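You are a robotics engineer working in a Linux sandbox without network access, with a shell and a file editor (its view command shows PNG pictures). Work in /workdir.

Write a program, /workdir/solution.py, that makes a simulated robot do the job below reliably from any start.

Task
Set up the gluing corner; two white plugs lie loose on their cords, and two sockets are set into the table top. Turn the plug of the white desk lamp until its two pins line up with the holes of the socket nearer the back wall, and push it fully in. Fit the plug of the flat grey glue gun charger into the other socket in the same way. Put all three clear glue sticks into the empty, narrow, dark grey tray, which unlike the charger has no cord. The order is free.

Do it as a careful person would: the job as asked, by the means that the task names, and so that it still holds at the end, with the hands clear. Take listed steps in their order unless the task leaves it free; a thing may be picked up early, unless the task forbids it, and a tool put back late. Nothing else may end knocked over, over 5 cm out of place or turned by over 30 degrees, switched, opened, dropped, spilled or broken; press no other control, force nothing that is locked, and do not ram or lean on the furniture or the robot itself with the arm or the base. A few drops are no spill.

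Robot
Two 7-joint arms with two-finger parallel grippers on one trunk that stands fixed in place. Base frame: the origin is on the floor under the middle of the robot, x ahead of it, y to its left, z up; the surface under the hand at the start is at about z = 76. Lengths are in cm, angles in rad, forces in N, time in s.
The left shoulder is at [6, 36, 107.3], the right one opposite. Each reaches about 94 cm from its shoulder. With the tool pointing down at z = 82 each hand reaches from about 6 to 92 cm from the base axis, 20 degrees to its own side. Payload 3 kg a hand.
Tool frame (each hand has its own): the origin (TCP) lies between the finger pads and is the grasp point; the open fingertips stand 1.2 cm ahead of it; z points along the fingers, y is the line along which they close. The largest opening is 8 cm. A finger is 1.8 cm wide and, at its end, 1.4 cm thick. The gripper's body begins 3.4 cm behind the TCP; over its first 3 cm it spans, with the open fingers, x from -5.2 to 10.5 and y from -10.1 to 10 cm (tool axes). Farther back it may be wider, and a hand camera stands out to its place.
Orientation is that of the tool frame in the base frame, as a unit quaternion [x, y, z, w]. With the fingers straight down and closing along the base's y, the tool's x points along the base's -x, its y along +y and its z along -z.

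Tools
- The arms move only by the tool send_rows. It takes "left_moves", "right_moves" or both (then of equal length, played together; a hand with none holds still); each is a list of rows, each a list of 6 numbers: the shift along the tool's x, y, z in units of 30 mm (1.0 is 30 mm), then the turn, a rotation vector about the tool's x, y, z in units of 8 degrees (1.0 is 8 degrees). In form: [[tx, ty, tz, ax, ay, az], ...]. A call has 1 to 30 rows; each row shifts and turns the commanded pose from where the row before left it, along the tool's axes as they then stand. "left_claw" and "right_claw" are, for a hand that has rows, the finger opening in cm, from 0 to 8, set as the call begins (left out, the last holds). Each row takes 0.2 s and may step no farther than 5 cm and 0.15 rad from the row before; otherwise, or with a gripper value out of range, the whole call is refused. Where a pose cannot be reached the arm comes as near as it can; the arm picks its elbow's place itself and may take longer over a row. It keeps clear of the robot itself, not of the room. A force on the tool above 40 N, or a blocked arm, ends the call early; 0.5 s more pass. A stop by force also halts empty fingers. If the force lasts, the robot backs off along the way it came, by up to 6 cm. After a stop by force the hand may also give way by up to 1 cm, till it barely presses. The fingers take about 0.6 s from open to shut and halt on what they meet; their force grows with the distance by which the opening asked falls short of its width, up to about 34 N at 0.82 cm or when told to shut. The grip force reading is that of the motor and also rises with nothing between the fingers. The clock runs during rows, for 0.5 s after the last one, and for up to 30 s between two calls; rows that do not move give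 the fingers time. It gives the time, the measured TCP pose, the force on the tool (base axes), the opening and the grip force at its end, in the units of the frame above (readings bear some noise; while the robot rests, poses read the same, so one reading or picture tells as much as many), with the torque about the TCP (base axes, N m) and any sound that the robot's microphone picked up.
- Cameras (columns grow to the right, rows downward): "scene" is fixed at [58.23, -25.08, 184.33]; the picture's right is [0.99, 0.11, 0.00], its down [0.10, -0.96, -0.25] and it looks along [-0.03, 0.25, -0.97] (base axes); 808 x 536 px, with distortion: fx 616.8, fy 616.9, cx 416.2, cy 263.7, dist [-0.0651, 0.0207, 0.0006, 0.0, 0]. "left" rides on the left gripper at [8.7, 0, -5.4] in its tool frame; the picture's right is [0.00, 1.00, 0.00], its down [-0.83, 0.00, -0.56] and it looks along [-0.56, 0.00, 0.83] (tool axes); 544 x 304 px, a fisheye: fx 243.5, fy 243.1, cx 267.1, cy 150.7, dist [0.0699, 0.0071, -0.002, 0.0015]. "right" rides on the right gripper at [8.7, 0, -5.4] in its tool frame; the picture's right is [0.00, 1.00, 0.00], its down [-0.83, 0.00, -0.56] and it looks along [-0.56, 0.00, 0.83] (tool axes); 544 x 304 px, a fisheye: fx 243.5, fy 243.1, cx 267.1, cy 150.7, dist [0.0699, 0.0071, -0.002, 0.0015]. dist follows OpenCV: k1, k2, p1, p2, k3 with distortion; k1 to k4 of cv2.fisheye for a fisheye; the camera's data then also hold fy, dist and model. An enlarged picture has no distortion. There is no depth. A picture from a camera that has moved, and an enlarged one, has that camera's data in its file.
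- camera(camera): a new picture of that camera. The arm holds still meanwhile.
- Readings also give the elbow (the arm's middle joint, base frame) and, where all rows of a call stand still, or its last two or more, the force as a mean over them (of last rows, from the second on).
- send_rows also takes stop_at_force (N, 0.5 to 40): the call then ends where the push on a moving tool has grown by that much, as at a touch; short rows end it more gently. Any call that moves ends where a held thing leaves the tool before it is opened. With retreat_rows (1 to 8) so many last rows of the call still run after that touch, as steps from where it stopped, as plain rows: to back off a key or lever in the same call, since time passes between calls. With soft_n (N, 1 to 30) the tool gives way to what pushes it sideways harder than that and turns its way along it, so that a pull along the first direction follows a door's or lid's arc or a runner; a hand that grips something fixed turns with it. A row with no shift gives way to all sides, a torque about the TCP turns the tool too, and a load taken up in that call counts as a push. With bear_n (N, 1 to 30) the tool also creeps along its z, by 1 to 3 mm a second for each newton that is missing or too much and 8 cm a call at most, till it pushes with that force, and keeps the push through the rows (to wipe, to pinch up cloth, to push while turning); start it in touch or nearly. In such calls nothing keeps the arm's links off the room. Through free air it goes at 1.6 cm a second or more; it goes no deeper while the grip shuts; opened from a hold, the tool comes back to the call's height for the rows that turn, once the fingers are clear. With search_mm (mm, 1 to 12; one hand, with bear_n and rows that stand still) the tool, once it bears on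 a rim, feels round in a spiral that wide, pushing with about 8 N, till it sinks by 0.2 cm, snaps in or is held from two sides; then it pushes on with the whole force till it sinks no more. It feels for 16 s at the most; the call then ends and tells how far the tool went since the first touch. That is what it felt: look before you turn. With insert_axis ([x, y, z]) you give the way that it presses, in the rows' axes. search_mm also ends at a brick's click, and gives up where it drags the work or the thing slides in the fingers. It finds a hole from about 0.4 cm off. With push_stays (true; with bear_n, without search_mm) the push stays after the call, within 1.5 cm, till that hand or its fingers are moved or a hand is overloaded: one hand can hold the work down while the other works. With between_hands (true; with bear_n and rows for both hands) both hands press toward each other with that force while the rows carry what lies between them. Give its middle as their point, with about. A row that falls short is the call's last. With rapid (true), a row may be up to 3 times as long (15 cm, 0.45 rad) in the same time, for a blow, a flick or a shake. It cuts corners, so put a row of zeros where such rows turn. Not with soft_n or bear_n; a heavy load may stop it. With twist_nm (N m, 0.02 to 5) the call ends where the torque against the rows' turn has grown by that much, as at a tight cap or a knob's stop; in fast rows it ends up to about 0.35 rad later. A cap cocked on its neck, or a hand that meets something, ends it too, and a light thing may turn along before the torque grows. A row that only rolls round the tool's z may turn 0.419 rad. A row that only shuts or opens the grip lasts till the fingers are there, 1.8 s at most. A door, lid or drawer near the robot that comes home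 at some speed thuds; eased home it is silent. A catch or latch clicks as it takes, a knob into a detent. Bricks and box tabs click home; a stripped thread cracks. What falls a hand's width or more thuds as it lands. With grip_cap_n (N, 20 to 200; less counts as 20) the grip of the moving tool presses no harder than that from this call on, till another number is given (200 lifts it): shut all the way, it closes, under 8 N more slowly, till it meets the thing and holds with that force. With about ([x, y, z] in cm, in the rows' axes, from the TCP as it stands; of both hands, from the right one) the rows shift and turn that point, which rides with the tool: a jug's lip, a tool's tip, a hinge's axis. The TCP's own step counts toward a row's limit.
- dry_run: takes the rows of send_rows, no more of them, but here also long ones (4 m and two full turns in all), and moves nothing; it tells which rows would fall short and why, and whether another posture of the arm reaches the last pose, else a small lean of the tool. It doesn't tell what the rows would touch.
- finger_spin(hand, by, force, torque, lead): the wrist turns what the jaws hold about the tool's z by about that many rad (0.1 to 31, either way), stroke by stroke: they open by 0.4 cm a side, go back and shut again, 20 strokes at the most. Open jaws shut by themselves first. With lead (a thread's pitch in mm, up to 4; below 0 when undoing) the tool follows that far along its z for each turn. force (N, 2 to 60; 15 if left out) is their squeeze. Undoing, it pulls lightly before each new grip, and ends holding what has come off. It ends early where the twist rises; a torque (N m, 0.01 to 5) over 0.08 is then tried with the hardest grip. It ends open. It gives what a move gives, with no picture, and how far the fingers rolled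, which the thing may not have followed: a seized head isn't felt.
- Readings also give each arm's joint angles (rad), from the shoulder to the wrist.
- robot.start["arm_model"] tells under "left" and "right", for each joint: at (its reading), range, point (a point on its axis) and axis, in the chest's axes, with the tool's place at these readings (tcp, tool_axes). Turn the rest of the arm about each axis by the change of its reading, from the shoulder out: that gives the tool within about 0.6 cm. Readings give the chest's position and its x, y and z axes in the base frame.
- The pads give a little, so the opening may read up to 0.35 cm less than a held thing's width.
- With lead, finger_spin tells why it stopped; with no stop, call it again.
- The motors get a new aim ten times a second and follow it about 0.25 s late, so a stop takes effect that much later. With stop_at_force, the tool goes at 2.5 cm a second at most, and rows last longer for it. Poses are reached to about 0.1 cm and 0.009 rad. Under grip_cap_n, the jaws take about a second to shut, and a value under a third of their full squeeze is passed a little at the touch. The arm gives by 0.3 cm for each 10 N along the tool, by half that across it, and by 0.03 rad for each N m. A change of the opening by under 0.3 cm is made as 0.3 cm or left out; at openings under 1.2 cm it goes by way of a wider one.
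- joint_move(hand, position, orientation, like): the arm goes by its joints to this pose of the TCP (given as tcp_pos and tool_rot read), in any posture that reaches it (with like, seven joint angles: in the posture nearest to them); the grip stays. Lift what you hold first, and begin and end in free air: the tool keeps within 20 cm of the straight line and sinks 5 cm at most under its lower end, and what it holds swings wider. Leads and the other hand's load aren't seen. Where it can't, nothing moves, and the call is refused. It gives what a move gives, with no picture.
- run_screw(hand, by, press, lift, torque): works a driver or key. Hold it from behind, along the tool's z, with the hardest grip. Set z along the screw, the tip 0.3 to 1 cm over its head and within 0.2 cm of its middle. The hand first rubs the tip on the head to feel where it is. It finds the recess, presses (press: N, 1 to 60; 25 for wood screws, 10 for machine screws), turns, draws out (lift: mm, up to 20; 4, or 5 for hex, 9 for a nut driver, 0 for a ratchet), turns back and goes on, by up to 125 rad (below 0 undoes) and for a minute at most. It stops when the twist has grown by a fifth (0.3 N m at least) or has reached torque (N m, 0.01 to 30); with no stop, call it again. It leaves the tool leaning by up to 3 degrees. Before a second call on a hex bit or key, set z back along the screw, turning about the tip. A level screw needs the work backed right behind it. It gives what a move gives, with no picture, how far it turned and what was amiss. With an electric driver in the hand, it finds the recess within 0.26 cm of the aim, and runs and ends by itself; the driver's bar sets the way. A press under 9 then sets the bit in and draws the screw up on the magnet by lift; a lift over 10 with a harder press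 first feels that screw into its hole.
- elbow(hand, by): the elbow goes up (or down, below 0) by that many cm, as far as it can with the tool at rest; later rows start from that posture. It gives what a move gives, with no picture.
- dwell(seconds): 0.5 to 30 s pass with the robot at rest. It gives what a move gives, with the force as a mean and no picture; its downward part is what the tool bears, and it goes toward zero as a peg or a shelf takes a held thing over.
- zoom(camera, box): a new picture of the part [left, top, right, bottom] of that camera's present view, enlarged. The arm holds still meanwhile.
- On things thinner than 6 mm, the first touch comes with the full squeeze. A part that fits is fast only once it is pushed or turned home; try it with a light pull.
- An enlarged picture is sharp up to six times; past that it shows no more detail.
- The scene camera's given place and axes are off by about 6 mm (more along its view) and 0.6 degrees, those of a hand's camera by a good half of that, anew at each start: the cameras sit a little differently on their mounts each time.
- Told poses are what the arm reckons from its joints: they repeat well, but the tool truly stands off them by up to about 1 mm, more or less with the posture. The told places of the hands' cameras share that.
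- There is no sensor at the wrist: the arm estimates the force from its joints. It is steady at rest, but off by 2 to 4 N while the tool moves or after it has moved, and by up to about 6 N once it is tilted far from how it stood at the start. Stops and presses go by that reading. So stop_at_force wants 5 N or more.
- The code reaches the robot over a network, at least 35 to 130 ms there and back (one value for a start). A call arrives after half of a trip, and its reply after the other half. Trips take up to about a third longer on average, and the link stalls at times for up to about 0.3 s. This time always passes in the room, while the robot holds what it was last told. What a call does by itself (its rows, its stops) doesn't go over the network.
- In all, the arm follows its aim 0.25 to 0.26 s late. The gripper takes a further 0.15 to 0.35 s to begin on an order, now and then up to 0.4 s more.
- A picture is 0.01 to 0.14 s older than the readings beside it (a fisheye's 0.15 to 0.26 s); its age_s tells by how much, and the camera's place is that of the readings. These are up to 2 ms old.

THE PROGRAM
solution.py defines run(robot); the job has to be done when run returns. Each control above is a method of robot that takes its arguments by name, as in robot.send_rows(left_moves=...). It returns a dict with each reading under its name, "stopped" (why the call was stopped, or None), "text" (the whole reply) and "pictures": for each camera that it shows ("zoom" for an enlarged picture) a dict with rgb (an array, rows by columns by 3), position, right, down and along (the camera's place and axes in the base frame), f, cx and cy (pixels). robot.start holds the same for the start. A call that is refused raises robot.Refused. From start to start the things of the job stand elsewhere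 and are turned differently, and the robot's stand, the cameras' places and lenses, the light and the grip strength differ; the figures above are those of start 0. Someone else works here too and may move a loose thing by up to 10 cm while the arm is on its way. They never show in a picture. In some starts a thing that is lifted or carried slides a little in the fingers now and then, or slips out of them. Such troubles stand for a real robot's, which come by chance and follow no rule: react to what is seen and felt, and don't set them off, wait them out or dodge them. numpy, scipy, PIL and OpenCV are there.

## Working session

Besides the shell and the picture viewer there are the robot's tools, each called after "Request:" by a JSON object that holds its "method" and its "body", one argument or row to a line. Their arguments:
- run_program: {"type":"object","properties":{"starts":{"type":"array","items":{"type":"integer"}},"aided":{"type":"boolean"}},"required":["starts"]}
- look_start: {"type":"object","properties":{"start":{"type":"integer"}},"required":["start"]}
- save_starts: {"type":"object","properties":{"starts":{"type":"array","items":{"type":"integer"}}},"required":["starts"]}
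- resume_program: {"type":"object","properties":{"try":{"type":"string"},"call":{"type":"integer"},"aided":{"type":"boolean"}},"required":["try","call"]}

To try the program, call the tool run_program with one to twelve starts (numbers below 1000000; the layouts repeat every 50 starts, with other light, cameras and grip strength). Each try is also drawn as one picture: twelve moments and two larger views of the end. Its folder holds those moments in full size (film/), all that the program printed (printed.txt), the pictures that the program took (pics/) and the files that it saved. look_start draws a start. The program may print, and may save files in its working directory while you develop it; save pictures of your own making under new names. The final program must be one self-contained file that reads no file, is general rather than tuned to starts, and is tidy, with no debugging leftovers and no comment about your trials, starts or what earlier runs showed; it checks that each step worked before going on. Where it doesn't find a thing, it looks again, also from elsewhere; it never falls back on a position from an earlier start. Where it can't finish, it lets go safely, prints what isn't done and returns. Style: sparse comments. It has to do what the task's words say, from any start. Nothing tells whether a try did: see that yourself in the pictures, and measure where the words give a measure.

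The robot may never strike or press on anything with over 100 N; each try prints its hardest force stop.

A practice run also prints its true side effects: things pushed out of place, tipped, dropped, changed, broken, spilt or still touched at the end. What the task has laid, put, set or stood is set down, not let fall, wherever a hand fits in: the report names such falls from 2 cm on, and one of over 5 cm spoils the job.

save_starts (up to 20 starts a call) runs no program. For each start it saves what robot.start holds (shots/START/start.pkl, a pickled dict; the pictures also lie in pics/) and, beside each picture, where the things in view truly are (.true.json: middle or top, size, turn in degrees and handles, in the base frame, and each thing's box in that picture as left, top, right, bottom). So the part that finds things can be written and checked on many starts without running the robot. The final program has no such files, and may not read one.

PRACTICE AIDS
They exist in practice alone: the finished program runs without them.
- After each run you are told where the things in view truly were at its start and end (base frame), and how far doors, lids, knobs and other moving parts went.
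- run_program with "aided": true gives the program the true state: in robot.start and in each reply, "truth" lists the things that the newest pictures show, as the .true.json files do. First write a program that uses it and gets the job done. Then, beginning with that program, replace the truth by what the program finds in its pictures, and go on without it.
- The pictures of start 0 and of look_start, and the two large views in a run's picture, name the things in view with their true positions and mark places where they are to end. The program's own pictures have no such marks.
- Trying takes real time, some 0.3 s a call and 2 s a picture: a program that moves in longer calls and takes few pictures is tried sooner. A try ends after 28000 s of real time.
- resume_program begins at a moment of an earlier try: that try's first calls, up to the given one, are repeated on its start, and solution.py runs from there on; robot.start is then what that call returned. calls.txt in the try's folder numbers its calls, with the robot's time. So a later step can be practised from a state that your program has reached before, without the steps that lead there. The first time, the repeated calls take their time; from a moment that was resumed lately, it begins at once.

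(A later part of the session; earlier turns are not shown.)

```bash
cd /workdir && ls runs | tail -30 && wc -l src/*.py dev/*.py && cat runs/010_start0/log.txt | head -150
```

```text
004_start0
005_start0
006_start0
007_start0
008_start100
008_start101
009_start102
009_start103
009_start104
009_start105
009_start106
009_start107
009_start108
009_start111
009_start118
009_start120
009_start138
009_start143
010_start0
010_start13
    86 src/a_geom.py
    85 src/b_kin.py
   118 src/c_cam.py
   154 src/d_fit.py
   358 src/e_find.py
    64 src/f_cord.py
   192 src/g_robot.py
   215 src/h_plan.py
   153 src/i_scene.py
   355 src/j_job.py
     6 dev/build.py
    84 dev/core0.py
    15 dev/data.py
    34 dev/dbg.py
    46 dev/e1.py
    27 dev/e2.py
    35 dev/e3.py
    34 dev/e4.py
    24 dev/kin0.py
    35 dev/lib.py
     6 dev/mm.py
    13 dev/mont.py
    14 dev/sets.py
    23 dev/t_cord.py
    46 dev/t_pad.py
    22 dev/t_plan.py
    35 dev/t_plug.py
     8 dev/t_scene.py
    17 dev/t_sock.py
    22 dev/t_stick.py
  2326 total
[2 0s] table 1.04 0.67 0.69
[2 0s] travel right [75.60 -20.71 94.90] 0.18
[4 4s] calibrate right [0.02 0.14 -0.19] [-0.23 -0.18 0.14] 0.77
[6 4s] sockets (([94.10 -20.02 76.90] 0.62) ([74.48 -19.46 76.90] 0.73)) ([94.14 -19.05 76.90] [74.64 -18.51 76.90])
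[6 4s]       TRUTH socket err [0.20 -0.02 1.10] z 75.80
[6 4s]       TRUTH socket err [0.08 0.04 1.10] z 75.80
[6 4s] park right 0 [0.30 0.39 0.26 0.52 0.25 0.67] [0.00 0.00 0.04 0.00 0.00 0.00]
[7 8s] park left 0 [0.18 0.28 0.13 0.36 0.17 0.54] [0.00 0.00 0.00 0.00 0.00 0.00]
[16 11s] boxes ((0.76 0.69) (0.70 0.26) (0.43 0.71) (0.40 0.66) (0.32 0.21)) (0.40) (1.71 0.87)
[18 11s] plugs (((-31.00 -4.00) 1.08 -22.50 -2.10 20.00 17.00) ((-21.00 21.00) 0.95 -0.70 -22.50 21.50 19.50) ((4.00 -6.00) 0.67 -29.40 -29.40 21.50 4.00))
[18 11s]       TRUTH craft lamp plug err [-0.06 0.34 -0.17] z 77.80 yaw err 0.44 tilt 38.53 true 36
[18 11s]       TRUTH glue gun charger plug err [-0.38 -0.07 0.12] z 78.10 yaw err 0.27 tilt 2.45 true 1
[18 11s] plan right 8.68 grasp [0.00 0.00 0.49] -20.00 goal [-9.50 6.00 2.22]
[18 11s] travel right [73.25 2.07 85.73] 0.59
[20 28s] plug seen [0.01 -0.27 0.01] 0.55 37.47
[20 28s]       TRUTH craft lamp plug err [-0.06 0.09 -0.17] z 77.80 yaw err 0.26 tilt 37.47 true 36
[20 28s] plan right 7.91 grasp [0.00 0.00 0.49] -20.00 goal [-9.50 6.00 2.22]
[25 36s] held [0.13 0.00 0.17] was [0.07 -0.04 0.41] [-0.22 0.47 -0.40] 0.53
[25 36s]       TRUTH craft lamp plug err [-0.01 0.08 0.03] z 80.20 yaw err 0.50 tilt 37.71 true 36
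[25 36s] carry cost 6.25 0.58 turn -70.32
[30 45s] plug seen [-1.34 1.24 -0.08] 0.24 12.53
[30 45s]       TRUTH craft lamp plug err [4.45 -3.91 0.14] z 78.00 yaw err 7.68 tilt 12.53 true 60
[30 45s] SETBACK the plug is not where it was
[31 47s] park right 0 [0.45 0.54 0.41 0.71 0.38 0.83] [0.00 0.00 0.05 0.00 0.00 0.00]
[32 51s] park left 0 [0.00 0.09 0.07 0.15 0.10 0.42] [0.00 0.00 0.00 0.00 0.00 0.00]
[40 51s] boxes ((0.76 0.68) (0.70 0.26) (0.43 0.70) (0.40 0.66) (0.32 0.21)) (0.39) (1.72 0.84)
[41 51s] plugs (((-31.00 -4.00) 1.08 -22.50 -2.20 21.00 17.00) ((-16.00 12.00) 0.64 -12.60 -30.20 19.00 15.50))
[41 51s]       TRUTH craft lamp plug err [-0.31 1.06 0.28] z 78.00 yaw err -17.60 tilt 4.85 true 60
[41 51s]       TRUTH glue gun charger plug err [-0.38 -0.07 0.13] z 78.10 yaw err 0.16 tilt 2.57 true 1
[41 51s] plan right 4.46 grasp [0.00 0.60 0.55] 39.00 goal [0.00 0.00 1.22]
[41 51s] travel right [77.97 -8.01 86.72] 0.68
[44 68s] plug seen [-0.15 -0.14 -0.13] 0.41 5.67
[44 68s]       TRUTH craft lamp plug err [-0.63 0.97 0.14] z 78.00 yaw err -16.27 tilt 5.67 true 60
[44 68s] plan right 3.47 grasp [0.00 0.60 0.53] 45.00 goal [0.00 0.00 1.22]
[48 75s] SETBACK the plug is not squarely in the fingers
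[49 76s] park right 0 [0.60 0.67 0.62 0.82 0.55 0.95] [0.00 0.00 0.04 0.00 0.00 0.00]
[51 84s] park left 0 [0.00 0.09 0.07 0.15 0.10 0.42] [0.00 0.00 0.00 0.00 0.00 0.00]
[59 84s] boxes ((0.76 0.68) (0.70 0.26) (0.43 0.69) (0.40 0.66) (0.32 0.21)) (0.39) (1.72 1.14)
[60 84s] plugs (((-31.00 -4.00) 1.08 -22.50 -1.80 21.00 17.00) ((4.00 -6.00) 0.67 -29.40 -29.40 21.50 4.50) ((-16.00 13.00) 0.67 -12.40 -29.50 18.50 14.50))
[60 84s]       TRUTH craft lamp plug err [-0.02 1.13 0.16] z 78.00 yaw err -18.59 tilt 7.57 true 59
[60 84s]       TRUTH glue gun charger plug err [-0.38 -0.08 0.09] z 78.10 yaw err 0.22 tilt 2.54 true 1
[60 84s] plan right 4.25 grasp [0.00 0.60 0.55] 39.00 goal [0.00 0.00 1.22]
[60 84s] travel right [77.75 -6.67 86.54] 0.63
[63 102s] plug seen [-0.15 -0.14 0.06] 0.39 10.97
[63 102s]       TRUTH craft lamp plug err [-0.45 0.90 0.22] z 78.00 yaw err -17.11 tilt 10.97 true 59
[63 102s] plan right 3.43 grasp [0.00 0.60 0.53] 45.00 goal [0.00 0.00 1.22]
[67 108s]    stopped: stopped in row 2 (right hand): the held thing left the tool; the commanded pose is now the measured one
[67 108s] SETBACK the plug is not squarely in the fingers
[68 109s] park right 0 [0.57 0.65 0.56 0.82 0.53 0.93] [0.00 0.00 0.04 0.00 0.00 0.00]
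[70 118s] park left 0 [0.00 0.09 0.07 0.15 0.10 0.42] [0.00 0.00 0.00 0.00 0.00 0.00]
[78 118s] boxes ((0.76 0.68) (0.70 0.26) (0.43 0.69) (0.40 0.66) (0.32 0.21)) (0.39) (1.73 0.85)
[79 118s] plugs (((-31.00 -4.00) 1.09 -22.50 -1.90 20.00 17.00) ((-15.00 13.00) 0.68 -13.00 -29.30 18.00 16.50))
[79 118s]       TRUTH craft lamp plug err [-0.14 1.27 0.19] z 77.90 yaw err -13.41 tilt 10.01 true 63
[79 118s]       TRUTH glue gun charger plug err [-0.38 -0.07 0.10] z 78.10 yaw err 0.26 tilt 2.45 true 1
[79 118s] plan right 4.19 grasp [0.00 0.60 0.55] 39.00 goal [0.00 0.00 1.22]
[79 118s] travel right [78.35 -6.92 86.46] 0.61
[82 135s] plug seen [-0.10 -0.16 -0.14] 0.40 3.96
[82 135s]       TRUTH craft lamp plug err [-0.27 1.00 0.04] z 77.90 yaw err -12.86 tilt 3.96 true 63
[82 135s] plan right 3.59 grasp [0.00 0.60 0.55] 39.00 goal [0.00 0.00 1.22]
[86 141s] SETBACK the plug is not squarely in the fingers
[87 142s] park right 0 [0.61 0.71 0.60 0.88 0.58 0.98] [0.00 0.00 0.04 0.00 0.00 0.00]
[89 150s] park left 0 [0.00 0.09 0.07 0.15 0.10 0.42] [0.00 0.00 0.00 0.00 0.00 0.00]
[97 150s] boxes ((0.76 0.68) (0.70 0.26) (0.43 0.70) (0.40 0.66) (0.32 0.21)) (0.40) (1.72 1.14)
[98 150s] plugs (((-31.00 -4.00) 1.09 -22.50 -1.80 21.50 17.00) ((4.00 -6.00) 0.68 -29.20 -29.20 21.00 4.50))
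[98 150s]       TRUTH glue gun charger plug err [-0.37 -0.07 0.04] z 78.10 yaw err 0.26 tilt 2.34 true 1
```

```bash
cd /workdir && cat src/j_job.py
```

```text
# ---------------------------------------------------------------- the job

SEATED = np.array([0, 0, PLUG_HALF[2]])
PIN_LENGTH = 1.85


def tool_error(arm, target):
    return norm(arm.pose.centre - target.centre), norm(rotvec(arm.pose.frame.T @ target.frame))


def squared(plug):
    """The plug as the fingers will leave it: a small roll is taken out as they close."""
    x = plug.frame[:, 0]
    roll = np.clip(np.arcsin(x[2]), -0.3, 0.3)
    return Pose(plug.centre, rot(unit(np.cross(UP, x)) * roll) @ plug.frame, plug.score)


class Job:
    def __init__(self, robot):
        self.rig = Rig(robot)
        self.scene = None
        self.seated, self.stowed = set(), 0
        self.landmarks = {}

    # -- getting about

    def travel(self, arm, target, claw=None, without=()):
        gap = arm.gap if claw is None else claw
        costs, _, paths = plan_travel(arm, self.scene.blocks(*without), waypoint(target.centre, target.frame)[None], gap)
        note("travel", arm.name, target.centre, costs[0])  # dbg
        if costs[0] >= BLOCKED:
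            raise Setback("there is no clear way for the arm")
        if not arm.follow(paths[0], claw):
            raise Setback("the arm met something on its way")

    def park(self, arm):
        """Takes an arm to a place where it hides little from the overhead camera."""
        spots = [(40, 48, 106), (30, 56, 106), (42, 34, 108), (24, 62, 104), (48, 58, 108), (32, 40, 108)]
        targets = np.array([(x, arm.side * y, z, 0, 0, np.pi + arm.side * 0.26) for x, y, z in spots])
        costs, joints, paths = plan_travel(arm, self.scene.blocks(), targets, arm.gap)
        centres, radii = arm.chain.links(joints)
        centres = np.concatenate([centres, targets[:, None, :3] + 6 * UP], 1)
        eye = self.rig.overhead.wide.position
        rays = unit(self.scene.area() - eye)
        offside = norm(np.cross((centres - eye)[:, :, None], rays))
        hidden = (offside < np.r_[radii + 1, 11][:, None]).any(1).mean(1)
        best = (costs + 60 * hidden + 0.1 * np.arange(len(spots))).argmin()
        note("park", arm.name, best, costs, hidden)  # dbg
        if norm(targets[best, :3] - arm.pose.centre) > 1.5:
            arm.follow(paths[best])

    def settle(self, arm, target):
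        for _ in range(2):
            if norm(arm.pose.centre - target.centre) > 0.08 or tool_error(arm, target)[1] > 0.015:
                arm.go(target.centre, target.frame, pace=0.5)

    # -- looking

    def find_table(self):
        camera = self.rig.overhead
        for attempt in range(3):
            for guess in table_candidates([camera.picture()])[:1 + attempt]:
                view = camera.zoom(guess.world([-SOCKET_SPACING / 2, 0, 0]), 17)
                far, near = (fit_socket(view, socket, 1.2) for socket in Scene(guess).sockets.values())
                note("table", guess.score, far.score, near.score)  # dbg
                if min(far.score, near.score) > 0.25 and far.score + near.score > 0.85:
                    self.scene = Scene(Pose(far.centre, yawed(bearing(far.centre - near.centre))))
                    self.landmarks = {"lamp": [far.centre, None], "charger": [near.centre, None]}
                    return
            for arm in self.rig.arms:
                arm.go([38 - 4 * attempt, arm.side * (46 + 8 * attempt), 108])
        raise Setback("the sockets cannot be seen")

    def measure_sockets(self):
        """Places the sockets by the hand camera, and corrects the overhead camera by them."""
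        arm, scene = self.rig.arms[0], self.scene
        middle = scene.table.world([-SOCKET_SPACING / 2, 0, 0])
        out = bearing(middle - arm.chain.shoulder)
        self.travel(arm, Pose(middle - 9 * heading(out) + 18 * UP, tool_frame(out + np.pi, -0.35)), 6.0)
        arm.camera.calibrate()
        found = [fit_socket(arm.camera.zoom(socket.centre, 8), socket, 3.0) for socket in scene.sockets.values()]
        note("sockets", [(s.centre, s.score) for s in found], [s.centre for s in scene.sockets.values()])  # dbg
        check("socket", found[0].centre), check("socket", found[1].centre)  # dbg
        if min(socket.score for socket in found) < 0.3:
            return
        camera = self.rig.overhead
        seen = camera.present().project([socket.centre for socket in scene.sockets.values()])
        real = np.array([socket.centre for socket in found])
        scale = np.array([0.6, 0.6, 1.0, 0.01, 0.01, 0.01])

        def misfit(x):
            view = camera.wide.corrected(*np.split(x * scale, 2))
            return np.r_[(view.project(real) - seen).ravel() * view.pixel(middle) / 0.1, x]

        camera.shift, camera.turn = np.split(optimize.least_squares(misfit, np.zeros(6)).x * scale, 2)
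        frame = yawed(bearing(real[0] - real[1]))
        scene.place(Pose(real.mean(0) + frame[:, 0] * SOCKET_SPACING / 2, frame))

    def survey(self):
        for arm in self.rig.arms:
            self.park(arm)
        camera = self.rig.overhead
        views = Survey(camera, camera.tiles(self.scene.area(), 0.08))
        self.scene.read_furniture(views)
        self.scene.read_plugs(views)
        for name, plug in self.scene.plugs.items(): check(name + " plug", plug.world([0, 0, -0.925]), plug.frame)  # dbg
        for name in list(self.seated):
            plug = self.scene.plugs.get(name)
            if plug is None or norm((plug.centre - self.scene.sockets[name].centre)[:2]) > 1.0:
                self.seated.remove(name)
        return views

    def look_at_plug(self, arm, plug):
        arm.camera.calibrate()
        found = fit_plug([arm.camera.zoom(plug.centre, 6)], plug.centre, 1.6)
        note("plug seen", found.centre - plug.centre, found.score, np.degrees(found.tilt))  # dbg
        check("plug", found.world([0, 0, -0.925]), found.frame)  # dbg
        if found.score < 0.25:
            raise Setback("the plug is not where it was")
        return squared(found)

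    def look_at_held_plug(self, arm, held):
        if not 3.1 < arm.gap < 3.9:
            raise Setback("the plug is not squarely in the fingers")
        found = fit_held_plug(arm.camera.zoom(arm.pose.world(held.centre), 3.6), arm.pose, held)
        note("held", found.centre, "was", held.centre, np.degrees(rotvec(found.frame @ held.frame.T)), found.score)  # dbg
        check("plug", arm.pose.carrying(found).world([0, 0, -0.925]), arm.pose.carrying(found).frame)  # dbg
        return found

    # -- handling

    def take(self, handling, thing, choose, look, without):
        """Goes over a thing, looks at it again and grasps it; returns the arm and the thing in its tool frame."""
        arms, looked = self.rig.arms, False
        for _ in range(4):
            plan = choose(arms, thing)
            if plan is None:
                raise Setback("no grasp was found")
            arm, tool = plan.arm, thing.carrying(plan.grasp)
            note("plan", arm.name, plan.cost, "grasp", plan.grasp.centre, np.degrees(np.arcsin(plan.grasp.frame[2, 0])), "goal", self.scene.table.local(plan.goal.centre))  # dbg
            shift, turn = tool_error(arm, tool.raised(HOVER))
            if looked and shift < 3 and turn < 0.5:
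                break
            for other in self.rig.arms:
                if other is not arm and other.pose.centre[2] < TABLE_Z + 27:
                    self.park(other)
            self.travel(arm, tool.raised(HOVER), handling.opening, without)
            thing, looked = look(arm, thing), True
        else:
            raise Setback("the thing keeps moving")
        arm.go(tool.centre + 3 * UP, tool.frame)
        reached = arm.go(tool.centre, tool.frame, pace=0.4, stop_at_force=12)
        if not reached and arm.pose.centre[2] > tool.centre[2] + 0.5:
            raise Setback("the fingers came down on something")
        arm.grip(0)
        return arm, arm.pose.inverse().carrying(thing)

    def let_go(self, arm, opening):
        arm.grip(opening)
        arm.go(arm.pose.centre + HOVER * UP, pace=0.5)

    def set_down(self, arm, handling, held, path):
        """Carries a thing along a planned path and leaves it on the table."""
        above = path.copy()
        above[-1, 2] += 0.8
        if not arm.follow(above, pace=0.6):
            raise Setback("the cord holds the thing back")
        arm.go(path[-1, :3], pace=0.3, stop_at_force=8)
        self.let_go(arm, handling.release)

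    # -- plugs

    def cord_strain(self, name, plugs):
        """How far the cord would have to drag its device for the plug to stand at these poses."""
        outlet = self.scene.outlet(name)
        if outlet is None:
            return np.zeros(len(plugs))
        return np.array([max(norm(plug.world([0, -5.3, 0]) - outlet) + 2.5 - CORD_LENGTH[name], 0) for plug in plugs])

    def socket_goals(self, name):
        socket = self.scene.sockets[name]
        poses = [Pose(socket.world(SEATED), socket.frame @ yawed(turn)) for turn in (np.pi / 2, -np.pi / 2)]
        strain = self.cord_strain(name, poses)
        return Choices([(pose.centre, pose.frame, 0.4 * more) for pose, more in zip(poses, strain - strain.min())])

    def staging_goals(self, name, blocks):
        """Places to stand a plug on, rated by how well it can be taken from there to its socket."""
        scene, goals, rows = self.scene, self.socket_goals(name), []
        socket = scene.sockets[name]
        spots = socket.world([(u, v, PIN_LENGTH + PLUG_HALF[2] - 0.85) for u in (-17, -13, -9.5, -4) for v in (1, 6, 10, 14)])
        spots = spots[scene.on_table(spots, -3) & (clearance(blocks, spots - 2 * UP, 0) > 1.0)]
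        spots = spots[np.array([min(block.distance(spot - 2.6 * UP) for block in blocks) > 2.5 for spot in spots], bool)]
        for spot, turn in itertools.product(spots, np.radians([50, 90, 130, -50, -90, -130])):
            pose = Pose(spot, socket.frame @ yawed(turn))
            costs, turning, _, _ = pairings(self.rig.arms[0], blocks, PLUG, pose, goals)
            cost = min((costs + 3 * turning).min(), 25) + 0.8 * self.cord_strain(name, [pose])[0]
            rows.append((spot, pose.frame, cost + 0.03 * norm(spot - socket.centre) + 2.5))
        return Choices(rows) if rows else None

    def connect(self, name):
        """Takes a plug to its socket, if need be by way of a place where it can be grasped anew."""
        scene, own = self.scene, (name + " plug",)
        blocks, final = scene.blocks(*own), self.socket_goals(name)
        staging = self.staging_goals(name, blocks)

        def choose(arms, plug):
            direct = plan_move(arms, blocks, PLUG, plug, final)
            if direct and direct.cost < 5 or staging is None:
                return direct
            plans = [direct, plan_move(arms, blocks, PLUG, plug, staging)]
            return min(filter(None, plans), key=lambda plan: plan.cost, default=None)

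        for _ in range(3):
            arm, held = self.take(PLUG, squared(scene.plugs[name]), choose, self.look_at_plug, own)
            arm.go(arm.pose.centre + 2.5 * UP, pace=0.5)
            held = self.look_at_held_plug(arm, held)
            goal, path = plan_carry(arm, blocks, PLUG, held.inverse(), final)
            if goal:
                self.insert(arm, name, held, goal, path)
                self.seated.add(name)
                return
            goal, path = plan_carry(arm, blocks, PLUG, held.inverse(), staging) if staging else (None, None)
            if not goal:
                raise Setback("the plug cannot be carried anywhere in this grasp")
            self.set_down(arm, PLUG, held, path)
            scene.plugs[name] = self.look_at_plug(arm, goal)
        raise Setback("no grasp suits the socket")

    def insert(self, arm, name, held, goal, path):
        socket = self.scene.sockets[name]
        lens = goal.carrying(held.inverse()).world(arm.camera.place) - goal.centre
        ahead, lift = unit(lens * [1, 1, 0]), 5.0
        shadow = max(dot(lens, ahead) + (2 - dot(lens, ahead)) * (lens[2] + lift + 1.2) / (lens[2] + z) for z in (-1.2, 1.2))
        path[-1, :3] += lift * UP - ahead * np.clip(shadow + 2.7, 0, 5)
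        path[-2, :2] = path[-1, :2]
        path[-2, 2] = max(path[-2:, 2])
        if not arm.follow(path, pace=0.6):
            raise Setback("the cord holds the plug back")
        found = fit_socket(arm.camera.zoom(socket.centre, 5.5), socket, 0.8)
        note("socket seen", found.centre - socket.centre, np.degrees(rotvec(found.frame @ socket.frame.T))[2], found.score)  # dbg
        check("socket", found.centre)  # dbg
        if found.score > 0.3:
            goal = Pose(found.world(SEATED), goal.frame)
        for height in (1.5, 0.5):
            held = self.look_at_held_plug(arm, held)
            target = goal.carrying(held.inverse()).raised(PIN_LENGTH + height)
            arm.go(target.centre, target.frame, pace=0.4)
        self.settle(arm, target)
        arm.nudge(np.zeros(3))
        rest = arm.force
        depth = lambda: goal.centre[2] + PIN_LENGTH - arm.pose.world(held.centre)[2]
        arm.go(target.centre - 1.3 * UP, target.frame, pace=0.1, stop_at_force=10)
        note("touch", depth(), arm.force - rest)  # dbg
        snapped = False
        if depth() < 0.35:
            reply = arm.send(np.zeros((2, 6)), bear_n=12, search_mm=4, insert_axis=(-UP @ arm.pose.frame).tolist())
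            snapped = "snap" in reply["text"]
            note("search", depth(), arm.force - rest)  # dbg
        for _ in range(14):
            if snapped or depth() < 0.35:
                break
            load = arm.force - rest
            if load[2] > 31:
                break
            reply = arm.nudge(np.clip(load / 40, -0.25, 0.25) * [1, 1, 0] - UP * np.clip((34 - load[2]) / 30, 0.1, 0.4))
            snapped = "snap" in reply["text"]
            note("push", depth(), arm.force - rest, snapped)  # dbg
        for _ in range(6):
            load = arm.force - rest
            if norm(load) < 6:
                break
            arm.nudge(np.clip(load / [40, 40, 25], -0.8, 0.8))
        held = self.look_at_held_plug(arm, held)
        note("end", depth(), arm.force - rest, snapped)  # dbg
        if not snapped:
            raise Setback("the plug did not snap in")
        self.let_go(arm, PLUG.release)
        self.scene.plugs[name] = goal
        self.look_at_plug(arm, goal)  # dbg

    # -- glue sticks

    def look_at_stick(self, arm, stick):
        arm.camera.calibrate()
        views = Survey(None, [arm.camera.zoom(stick.centre, 10)])
        top = TopView(views, stick.centre, 0.0, (-11, 11), (-11, 11), 0.1)
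        found = [other for other in self.scene.sticks_in(top, views, 3) if segment_gap(other, stick) < 2]
        if not found:
            raise Setback("the glue stick is not where it was")
        check("stick", found[0].centre, found[0].frame)  # dbg
        return found[0]

    def tray_goals(self):
        tray = self.scene.tray
        local = [0, (-0.4, 0.4, 0)[self.stowed % 3], -0.3 + 0.75 * (self.stowed > 0)]
        return Choices([(tray.world(local), tray.frame @ yawed(turn), 0) for turn in (0, np.pi)])

    def stow(self, stick):
        scene = self.scene
        blocks = scene.blocks("tray")
        choose = lambda arms, stick: plan_move(arms, blocks, STICK, stick, self.tray_goals())
        arm, held = self.take(STICK, stick, choose, self.look_at_stick, ())
        note("stick gap", arm.gap)  # dbg
        if not 0.25 < arm.gap < 1.0:
            raise Setback("the glue stick is not in the fingers")
        held.centre[1] = 0
        goal, path = plan_carry(arm, blocks, STICK, held.inverse(), self.tray_goals())
        if not goal:
            raise Setback("the tray is out of reach in this grasp")
        path[-1, 2] += HOVER
        arm.follow(path)
        tray = fit_rims(arm.camera.zoom(scene.tray.centre, 9), scene.tray, TRAY_RIMS, 1.5)
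        note("tray", tray.centre - scene.tray.centre, tray.score, arm.gap)  # dbg
        check("tray", tray.centre, tray.frame)  # dbg
        target = tray.carrying(scene.tray.inverse().carrying(goal)).carrying(held.inverse())
        scene.tray = tray
        arm.go(target.centre + 2.5 * UP, target.frame)
        self.settle(arm, target.raised(2.5))
        arm.camera.zoom(scene.tray.centre, 8)  # dbg
        arm.go(target.centre, target.frame, pace=0.3, stop_at_force=8)
        self.let_go(arm, STICK.release)
        arm.camera.zoom(scene.tray.centre, 8)  # dbg
        self.stowed += 1

    def recover(self):
        for arm in self.rig.arms:
            if arm.pose.centre[2] < TABLE_Z + 27:
                arm.grip(max(arm.gap + 1, 2))

    def work(self):
        self.find_table()
        self.measure_sockets()
        for _ in range(4):
            try:
                views = self.survey()
                for name in PLUGS:
                    if name not in self.seated and name in self.scene.plugs:
                        self.connect(name)
                        break
                else:
                    self.scene.read_sticks(views)
                    for stick in self.scene.sticks[:3 - self.stowed]:
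                        self.stow(stick)
                    if self.stowed == 3:
                        break
            except Setback as setback:
                print("Setback:", setback)
                note("SETBACK", setback)  # dbg
                self.recover()
        self.survey()
        self.rig.overhead.zoom(self.scene.tray.centre, 8)


def run(robot):
    Job(robot).work()
```

```bash
cd /workdir && cat runs/010_start13/log.txt | cut -c1-200; ls runs/010_start0 runs/010_start0/pics | head -80
```

```text
[2 0s] table 1.05 0.88 0.91
[2 0s] travel right [74.21 -29.81 94.90] 0.22
[4 4s] calibrate right [0.11 0.21 0.07] [-0.25 0.06 0.22] 0.78
[6 4s] sockets (([92.74 -30.16 76.90] 0.71) ([73.27 -28.34 76.90] 0.74)) ([92.88 -29.88 76.90] [73.46 -28.11 76.90])
[6 4s]       TRUTH socket err [0.04 -0.06 1.10] z 75.80
[6 4s]       TRUTH socket err [-0.03 -0.04 1.10] z 75.80
[6 4s] park right 0 [0.27 0.36 0.23 0.50 0.22 0.64] [0.00 0.00 0.10 0.00 0.00 0.02]
[7 8s] park left 0 [0.26 0.37 0.19 0.45 0.26 0.58] [0.00 0.00 0.00 0.00 0.00 0.00]
[16 12s] boxes ((0.79 0.67) (0.73 0.25) (0.43 0.66) (0.41 0.65)) (0.43) (1.73)
[17 12s] plugs (((-44.00 1.00) 1.08 -22.50 0.30 21.50 18.50) ((-15.00 14.00) 0.98 -5.30 -22.50 18.50 13.50))
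[17 12s]       TRUTH craft lamp plug err [0.04 0.04 -0.02] z 78.10 yaw err 0.32 tilt 3.28 true 0
[17 12s]       TRUTH glue gun charger plug err [0.00 0.01 0.05] z 78.10 yaw err 0.29 tilt 5.44 true 6
[17 12s] plan right 2.97 grasp [0.00 0.00 0.54] 32.00 goal [0.00 0.00 1.22]
[17 12s] travel right [79.07 -14.60 86.54] 1.02
[20 29s] plug seen [-0.16 0.00 -0.11] 0.50 5.11
[20 29s]       TRUTH craft lamp plug err [-0.23 0.05 -0.13] z 78.10 yaw err 0.75 tilt 5.11 true 0
[20 29s] plan right 1.51 grasp [0.00 0.00 0.55] 39.00 goal [0.00 0.00 1.22]
[25 36s] held [-0.39 0.01 0.41] was [-0.36 -0.04 0.36] [0.74 4.82 0.66] 0.49
[25 36s]       TRUTH craft lamp plug err [-0.12 0.01 -0.20] z 80.60 yaw err 0.68 tilt 1.87 true 0
[25 36s] carry cost 0.88 0.29 turn -29.69
[27 39s] socket seen [-0.10 0.09 0.00] 0.20 0.84
[27 39s]       TRUTH socket err [-0.08 0.03 1.10] z 75.80
[28 39s] held [-0.40 0.05 0.37] was [-0.39 0.01 0.41] [-0.38 -0.10 -0.65] 0.45
[28 39s]       TRUTH craft lamp plug err [-0.10 0.09 -0.27] z 82.50 yaw err 0.02 tilt 0.65 true 2
[30 41s] held [-0.35 0.01 0.38] was [-0.40 0.05 0.37] [-0.31 0.52 -0.08] 0.44
[30 41s]       TRUTH craft lamp plug err [-0.05 0.08 -0.23] z 80.90 yaw err -0.31 tilt 0.78 true 1
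[35 47s] touch 0.69 [3.30 0.32 4.20]
[36 48s] push 0.79 [-1.23 -1.76 10.14] False
[37 49s] push 1.02 [-3.02 -1.90 12.68] False
[38 51s] push 1.38 [-0.42 -1.68 12.99] False
[39 52s] push 1.40 [-3.14 -1.95 17.04] False
[40 54s] push 1.46 [-4.09 -1.58 22.22] False
[41 55s] push 1.65 [-2.02 -0.77 23.84] False
[42 56s] push 1.68 [-0.83 -0.32 26.96] False
[43 58s]    text: heard: snap
[43 58s] push 2.06 [0.75 0.61 24.40] True
[47 62s] held [-0.31 -0.00 0.40] was [-0.35 0.01 0.38] [0.12 1.17 0.27] 0.44
[47 62s]       TRUTH craft lamp plug err [-0.02 -0.01 -0.21] z 77.20 yaw err -0.49 tilt 1.08 true 1
[47 62s] end 2.06 [2.75 1.17 4.51] True
[50 65s] plug seen [-0.20 -0.02 0.42] 0.33 39.68
[50 65s]       TRUTH craft lamp plug err [0.30 0.06 0.64] z 77.20 yaw err 179.41 tilt 39.68 true 1
[50 65s] park right 0 [0.70 0.74 0.72 0.78 1.07 1.10] [0.00 0.00 0.10 0.00 0.00 0.02]
[51 72s] park left 0 [0.00 0.09 0.07 0.14 0.11 0.40] [0.00 0.00 0.00 0.00 0.00 0.00]
[59 72s] boxes ((0.79 0.69) (0.71 0.26) (0.43 0.66) (0.40 0.70)) (0.42) (1.72)
[59 72s] plugs (((-44.00 1.00) 1.08 -22.50 0.10 21.50 18.50) ((-0.00 -0.00) 1.00 -0.10 -22.50 21.00 19.50) ((4.00 -6.00) 0.65 -30.00 -30.00 21.50 19.00))
[59 72s]       TRUTH craft lamp plug err [-0.02 -0.11 0.78] z 77.20 yaw err 0.35 tilt 8.83 true 1
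[59 72s]       TRUTH glue gun charger plug err [0.02 0.01 0.10] z 78.10 yaw err 0.39 tilt 5.49 true 6
[59 72s] plan right 2.39 grasp [0.00 0.00 0.39] -10.00 goal [-19.50 0.00 1.22]
[59 72s] travel right [48.88 -25.49 86.51] 0.44
[61 86s] plug seen [-0.12 0.23 -0.20] 0.51 3.96
[61 86s]       TRUTH glue gun charger plug err [-0.11 0.21 -0.10] z 78.10 yaw err 1.06 tilt 3.96 true 6
[61 86s] plan right 1.98 grasp [0.00 0.00 0.39] -10.00 goal [-19.50 0.00 1.22]
[66 92s] held [0.25 0.03 0.18] was [0.12 0.07 0.39] [0.22 0.51 0.47] 0.37
[66 92s]       TRUTH glue gun charger plug err [-0.08 0.01 0.07] z 80.60 yaw err 1.67 tilt 3.40 true 6
[66 92s] carry cost 0.66 2.37 turn -135.02
[69 100s] socket seen [0.05 -0.07 0.00] 0.50 0.63
[69 100s]       TRUTH socket err [0.05 -0.11 1.10] z 75.80
[70 100s] held [0.24 0.04 0.14] was [0.25 0.03 0.18] [0.27 0.60 1.20] 0.40
[70 100s]       TRUTH glue gun charger plug err [0.07 -0.07 0.01] z 82.20 yaw err -1.32 tilt 0.44 true 3
[72 102s] held [0.26 0.04 0.20] was [0.24 0.04 0.14] [-0.34 -0.78 -1.11] 0.39
[72 102s]       TRUTH glue gun charger plug err [0.07 0.01 0.05] z 80.50 yaw err -0.11 tilt 0.75 true 3
[75 106s] touch 0.70 [-1.72 0.37 5.70]
[76 108s] push 1.04 [-1.27 0.14 6.46] False
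[77 109s] push 1.22 [-2.24 0.74 8.11] False
[78 111s] push 1.31 [-0.10 -0.11 13.61] False
[79 112s] push 1.41 [-1.97 0.28 19.78] False
[80 114s] push 1.43 [-1.01 1.21 26.16] False
[81 115s] push 1.49 [-1.96 0.24 29.98] False
[82 116s] push 1.50 [-2.33 0.21 32.10] False
[86 120s] held [0.28 -0.03 -0.04] was [0.26 0.04 0.20] [0.19 2.79 -0.13] 0.41
[86 120s]       TRUTH glue gun charger plug err [0.04 0.03 0.22] z 77.80 yaw err -0.43 tilt 2.55 true 0
[86 120s] end 1.03 [2.85 0.13 3.10] False
[86 120s] SETBACK the plug did not snap in
[87 122s] park right 1 [0.48 0.55 0.50 0.58 0.35 0.69] [0.02 0.00 0.12 0.00 0.01 0.02]
[88 127s] park left 0 [0.00 0.09 0.07 0.14 0.11 0.40] [0.00 0.00 0.00 0.00 0.00 0.00]
[96 127s] boxes ((0.79 0.70) (0.73 0.29) (0.43 0.65) (0.40 0.70) (0.31 0.27)) (0.42) (1.74 0.89)
[96 127s] plugs (((-0.00 -0.00) 1.00 -0.10 -22.50 21.00 19.50) ((-20.00 -0.00) 0.96 -22.50 -5.80 15.50 18.50) ((4.00 -6.00) 0.65 -30.00 -30.00 21.50 18.00) ((2.00 27.00) 0.61 -31.10 -31.10 20.00 19.00
[96 127s]       TRUTH craft lamp plug err [-0.04 -0.11 0.85] z 77.20 yaw err 0.48 tilt 8.82 true 1
[96 127s]       TRUTH glue gun charger plug err [-0.01 0.01 0.39] z 77.80 yaw err -1.26 tilt 0.65 true 0
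[96 127s] plan right 0.73 grasp [0.00 0.00 0.39] -10.00 goal [-19.50 0.00 1.22]
[96 127s] travel right [73.29 -28.38 86.50] 0.50
[98 141s] plug seen [0.17 0.05 -0.43] 0.46 4.37
[98 141s]       TRUTH glue gun charger plug err [0.09 0.07 -0.04] z 77.80 yaw err -0.77 tilt 4.37 true 0
[98 141s] plan right 0.27 grasp [0.00 0.00 0.39] -10.00 goal [-19.50 0.00 1.22]
[103 147s] held [0.02 -0.01 0.39] was [0.03 0.02 0.40] [1.11 -1.56 0.49] 0.43
[103 147s]       TRUTH glue gun charger plug err [0.15 -0.08 -0.04] z 80.20 yaw err -1.50 tilt 3.00 true 1
[103 147s] carry cost 0.17 0.22 turn 1.13
[105 150s] socket seen [-0.05 -0.02 0.00] 0.19 0.51
[105 150s]       TRUTH socket err [-0.05 -0.07 1.10] z 75.80
[106 150s] held [0.08 -0.03 0.39] was [0.02 -0.01 0.39] [-0.05 0.50 -0.02] 0.38
[106 150s]       TRUTH glue gun charger plug err [0.00 -0.07 -0.00] z 82.30 yaw err -1.39 tilt 0.46 true 3
[108 152s] held [0.04 0.01 0.41] was [0.08 -0.03 0.39] [0.06 -0.39 0.29] 0.38
[108 152s]       TRUTH glue gun charger plug err [0.06 -0.02 -0.07] z 80.60 yaw err -1.73 tilt 0.42 true 3
[113 158s] touch 0.54 [1.65 -0.30 5.22]
[114 159s] push 0.73 [-2.04 0.00 10.22] False
[115 161s] push 1.12 [0.98 1.34 11.38] False
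[116 162s] push 1.25 [-1.89 0.26 15.63] False
[117 164s] push 1.27 [-2.68 -1.09 22.71] False
[118 165s] push 1.39 [-2.00 -0.33 26.71] False
[119 166s] push 1.39 [-1.39 0.52 32.11] False
[123 171s] held [0.05 0.02 0.39] was [0.04 0.01 0.41] [-1.28 -1.38 -1.58] 0.44
[123 171s]       TRUTH glue gun charger plug err [0.13 0.04 -0.01] z 77.80 yaw err 1.14 tilt 1.69 true 1
[123 171s] end 1.26 [0.26 0.41 2.68] False
[123 171s] SETBACK the plug did not snap in
[124 173s] park right 1 [0.49 0.56 0.51 0.60 0.36 0.71] [0.02 0.00 0.12 0.00 0.01 0.02]
[125 178s] park left 0 [0.00 0.09 0.07 0.14 0.11 0.40] [0.00 0.00 0.00 0.00 0.00 0.00]
[133 178s] boxes ((0.79 0.70) (0.73 0.31) (0.43 0.65) (0.40 0.70) (0.33 0.25)) (0.42) (1.69 1.27)
[134 178s] plugs (((-0.00 -0.00) 1.00 -0.20 -22.50 21.00 19.50) ((-20.00 -0.00) 0.95 -22.60 -6.40 17.50 19.00) ((4.00 -6.00) 0.64 -30.10 -30.10 21.50 18.00) ((2.00 27.00) 0.61 -31.00 -31.00 20.00 7.00
[134 178s]       TRUTH craft lamp plug err [-0.04 -0.11 0.85] z 77.20 yaw err 0.39 tilt 9.13 true 1
[134 178s]       TRUTH glue gun charger plug err [-0.01 0.02 0.20] z 77.80 yaw err -1.15 tilt 0.61 true 1
[134 178s] plan right 0.74 grasp [0.00 0.00 0.39] -10.00 goal [-19.50 0.00 1.22]
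[134 178s] travel right [73.28 -28.37 86.31] 0.51
[136 191s] plug seen [0.03 0.01 -0.33] 0.45 4.41
[136 191s]       TRUTH glue gun charger plug err [-0.05 0.05 -0.13] z 77.80 yaw err -0.93 tilt 4.41 true 1
[136 191s] plan right 0.27 grasp [0.00 0.00 0.39] -10.00 goal [-19.50 0.00 1.22]
[141 198s] held [0.01 0.03 0.26] was [0.11 0.00 0.36] [0.31 -2.57 0.66] 0.37
[141 198s]       TRUTH glue gun charger plug err [0.10 -0.05 0.00] z 80.30 yaw err -1.50 tilt 1.60 true 1
[141 198s] carry cost 0.41 0.45 turn 1.16
[143 200s] socket seen [-0.08 -0.02 0.00] -0.06 0.45
[143 200s]       TRUTH socket err [-0.08 -0.07 1.10] z 75.80
[144 200s] held [0.01 0.03 0.19] was [0.01 0.03 0.26] [-0.25 0.77 -0.16] 0.42
[144 200s]       TRUTH glue gun charger plug err [0.10 -0.04 -0.00] z 82.20 yaw err -1.39 tilt 0.67 true 2
[146 202s] held [0.07 -0.01 0.24] was [0.01 0.03 0.19] [-0.86 0.31 -0.76] 0.41
[146 202s]       TRUTH glue gun charger plug err [0.05 0.02 -0.03] z 80.60 yaw err -0.42 tilt 0.89 true 3
[150 207s] touch 0.52 [-2.00 2.36 4.43]
[151 208s] push 0.66 [-1.62 1.45 10.34] False
[152 210s] push 0.92 [0.56 -0.13 13.51] False
[153 211s] push 1.09 [-2.11 0.23 18.54] False
[154 212s] push 1.11 [-3.07 -1.11 25.39] False
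[155 214s] push 1.13 [-2.33 -0.25 30.52] False
[156 215s] push 1.15 [-2.83 -0.05 32.20] False
[160 219s] held [0.04 -0.00 0.26] was [0.07 -0.01 0.24] [0.12 -0.70 0.26] 0.43
[160 219s]       TRUTH glue gun charger plug err [0.12 -0.04 -0.02] z 77.90 yaw err -0.31 tilt 0.82 true 2
[160 219s] end 1.17 [1.50 -0.64 1.97] False
[160 219s] SETBACK the plug did not snap in
[161 221s] park right 1 [0.50 0.57 0.52 0.67 0.36 0.73] [0.02 0.00 0.11 0.00 0.00 0.02]
[162 226s] park left 0 [0.00 0.09 0.07 0.14 0.11 0.40] [0.00 0.00 0.00 0.00 0.00 0.00]
[170 226s] boxes ((0.79 0.70) (0.73 0.28) (0.43 0.65) (0.40 0.70) (0.33 0.25)) (0.42) (1.77 0.95)
[171 226s] plugs (((-0.00 -0.00) 1.00 -0.00 -22.50 21.00 19.50) ((-20.00 -0.00) 0.97 -22.50 -6.10 17.50 19.00) ((4.00 -6.00) 0.64 -30.10 -30.10 21.50 18.00) ((2.00 27.00) 0.61 -31.00 -31.00 20.00 19.5
[171 226s]       TRUTH craft lamp plug err [-0.06 -0.01 1.03] z 77.20 yaw err 1.08 tilt 10.73 true 1
[171 226s]       TRUTH glue gun charger plug err [0.05 -0.05 0.18] z 77.90 yaw err -1.16 tilt 1.64 true 2
runs/010_start0:
calls.txt
film
film.png
log.txt
pics
printed.txt
solution.py

runs/010_start0/pics:
000_left.json
000_left.png
000_right.json
000_right.png
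000_scene.json
000_scene.png
001_scene.json
001_scene.png
002_zoom.json
002_zoom.png
004_zoom.json
004_zoom.png
005_zoom.json
005_zoom.png
006_zoom.json
006_zoom.png
010_scene.json
010_scene.png
011_zoom.json
011_zoom.png
012_zoom.json
012_zoom.png
013_zoom.json
013_zoom.png
014_zoom.json
014_zoom.png
015_zoom.json
015_zoom.png
016_zoom.json
016_zoom.png
017_zoom.json
017_zoom.png
018_zoom.json
018_zoom.png
019_zoom.json
019_zoom.png
023_zoom.json
023_zoom.png
029_zoom.json
029_zoom.png
035_zoom.json
035_zoom.png
039_scene.json
039_scene.png
040_zoom.json
040_zoom.png
041_zoom.json
041_zoom.png
042_zoom.json
042_zoom.png
043_zoom.json
043_zoom.png
044_zoom.json
044_zoom.png
045_zoom.json
045_zoom.png
046_zoom.json
046_zoom.png
047_zoom.json
047_zoom.png
051_zoom.json
051_zoom.png
061_scene.json
061_scene.png
062_zoom.json
062_zoom.png
063_zoom.json
063_zoom.png
064_zoom.json
064_zoom.png
```

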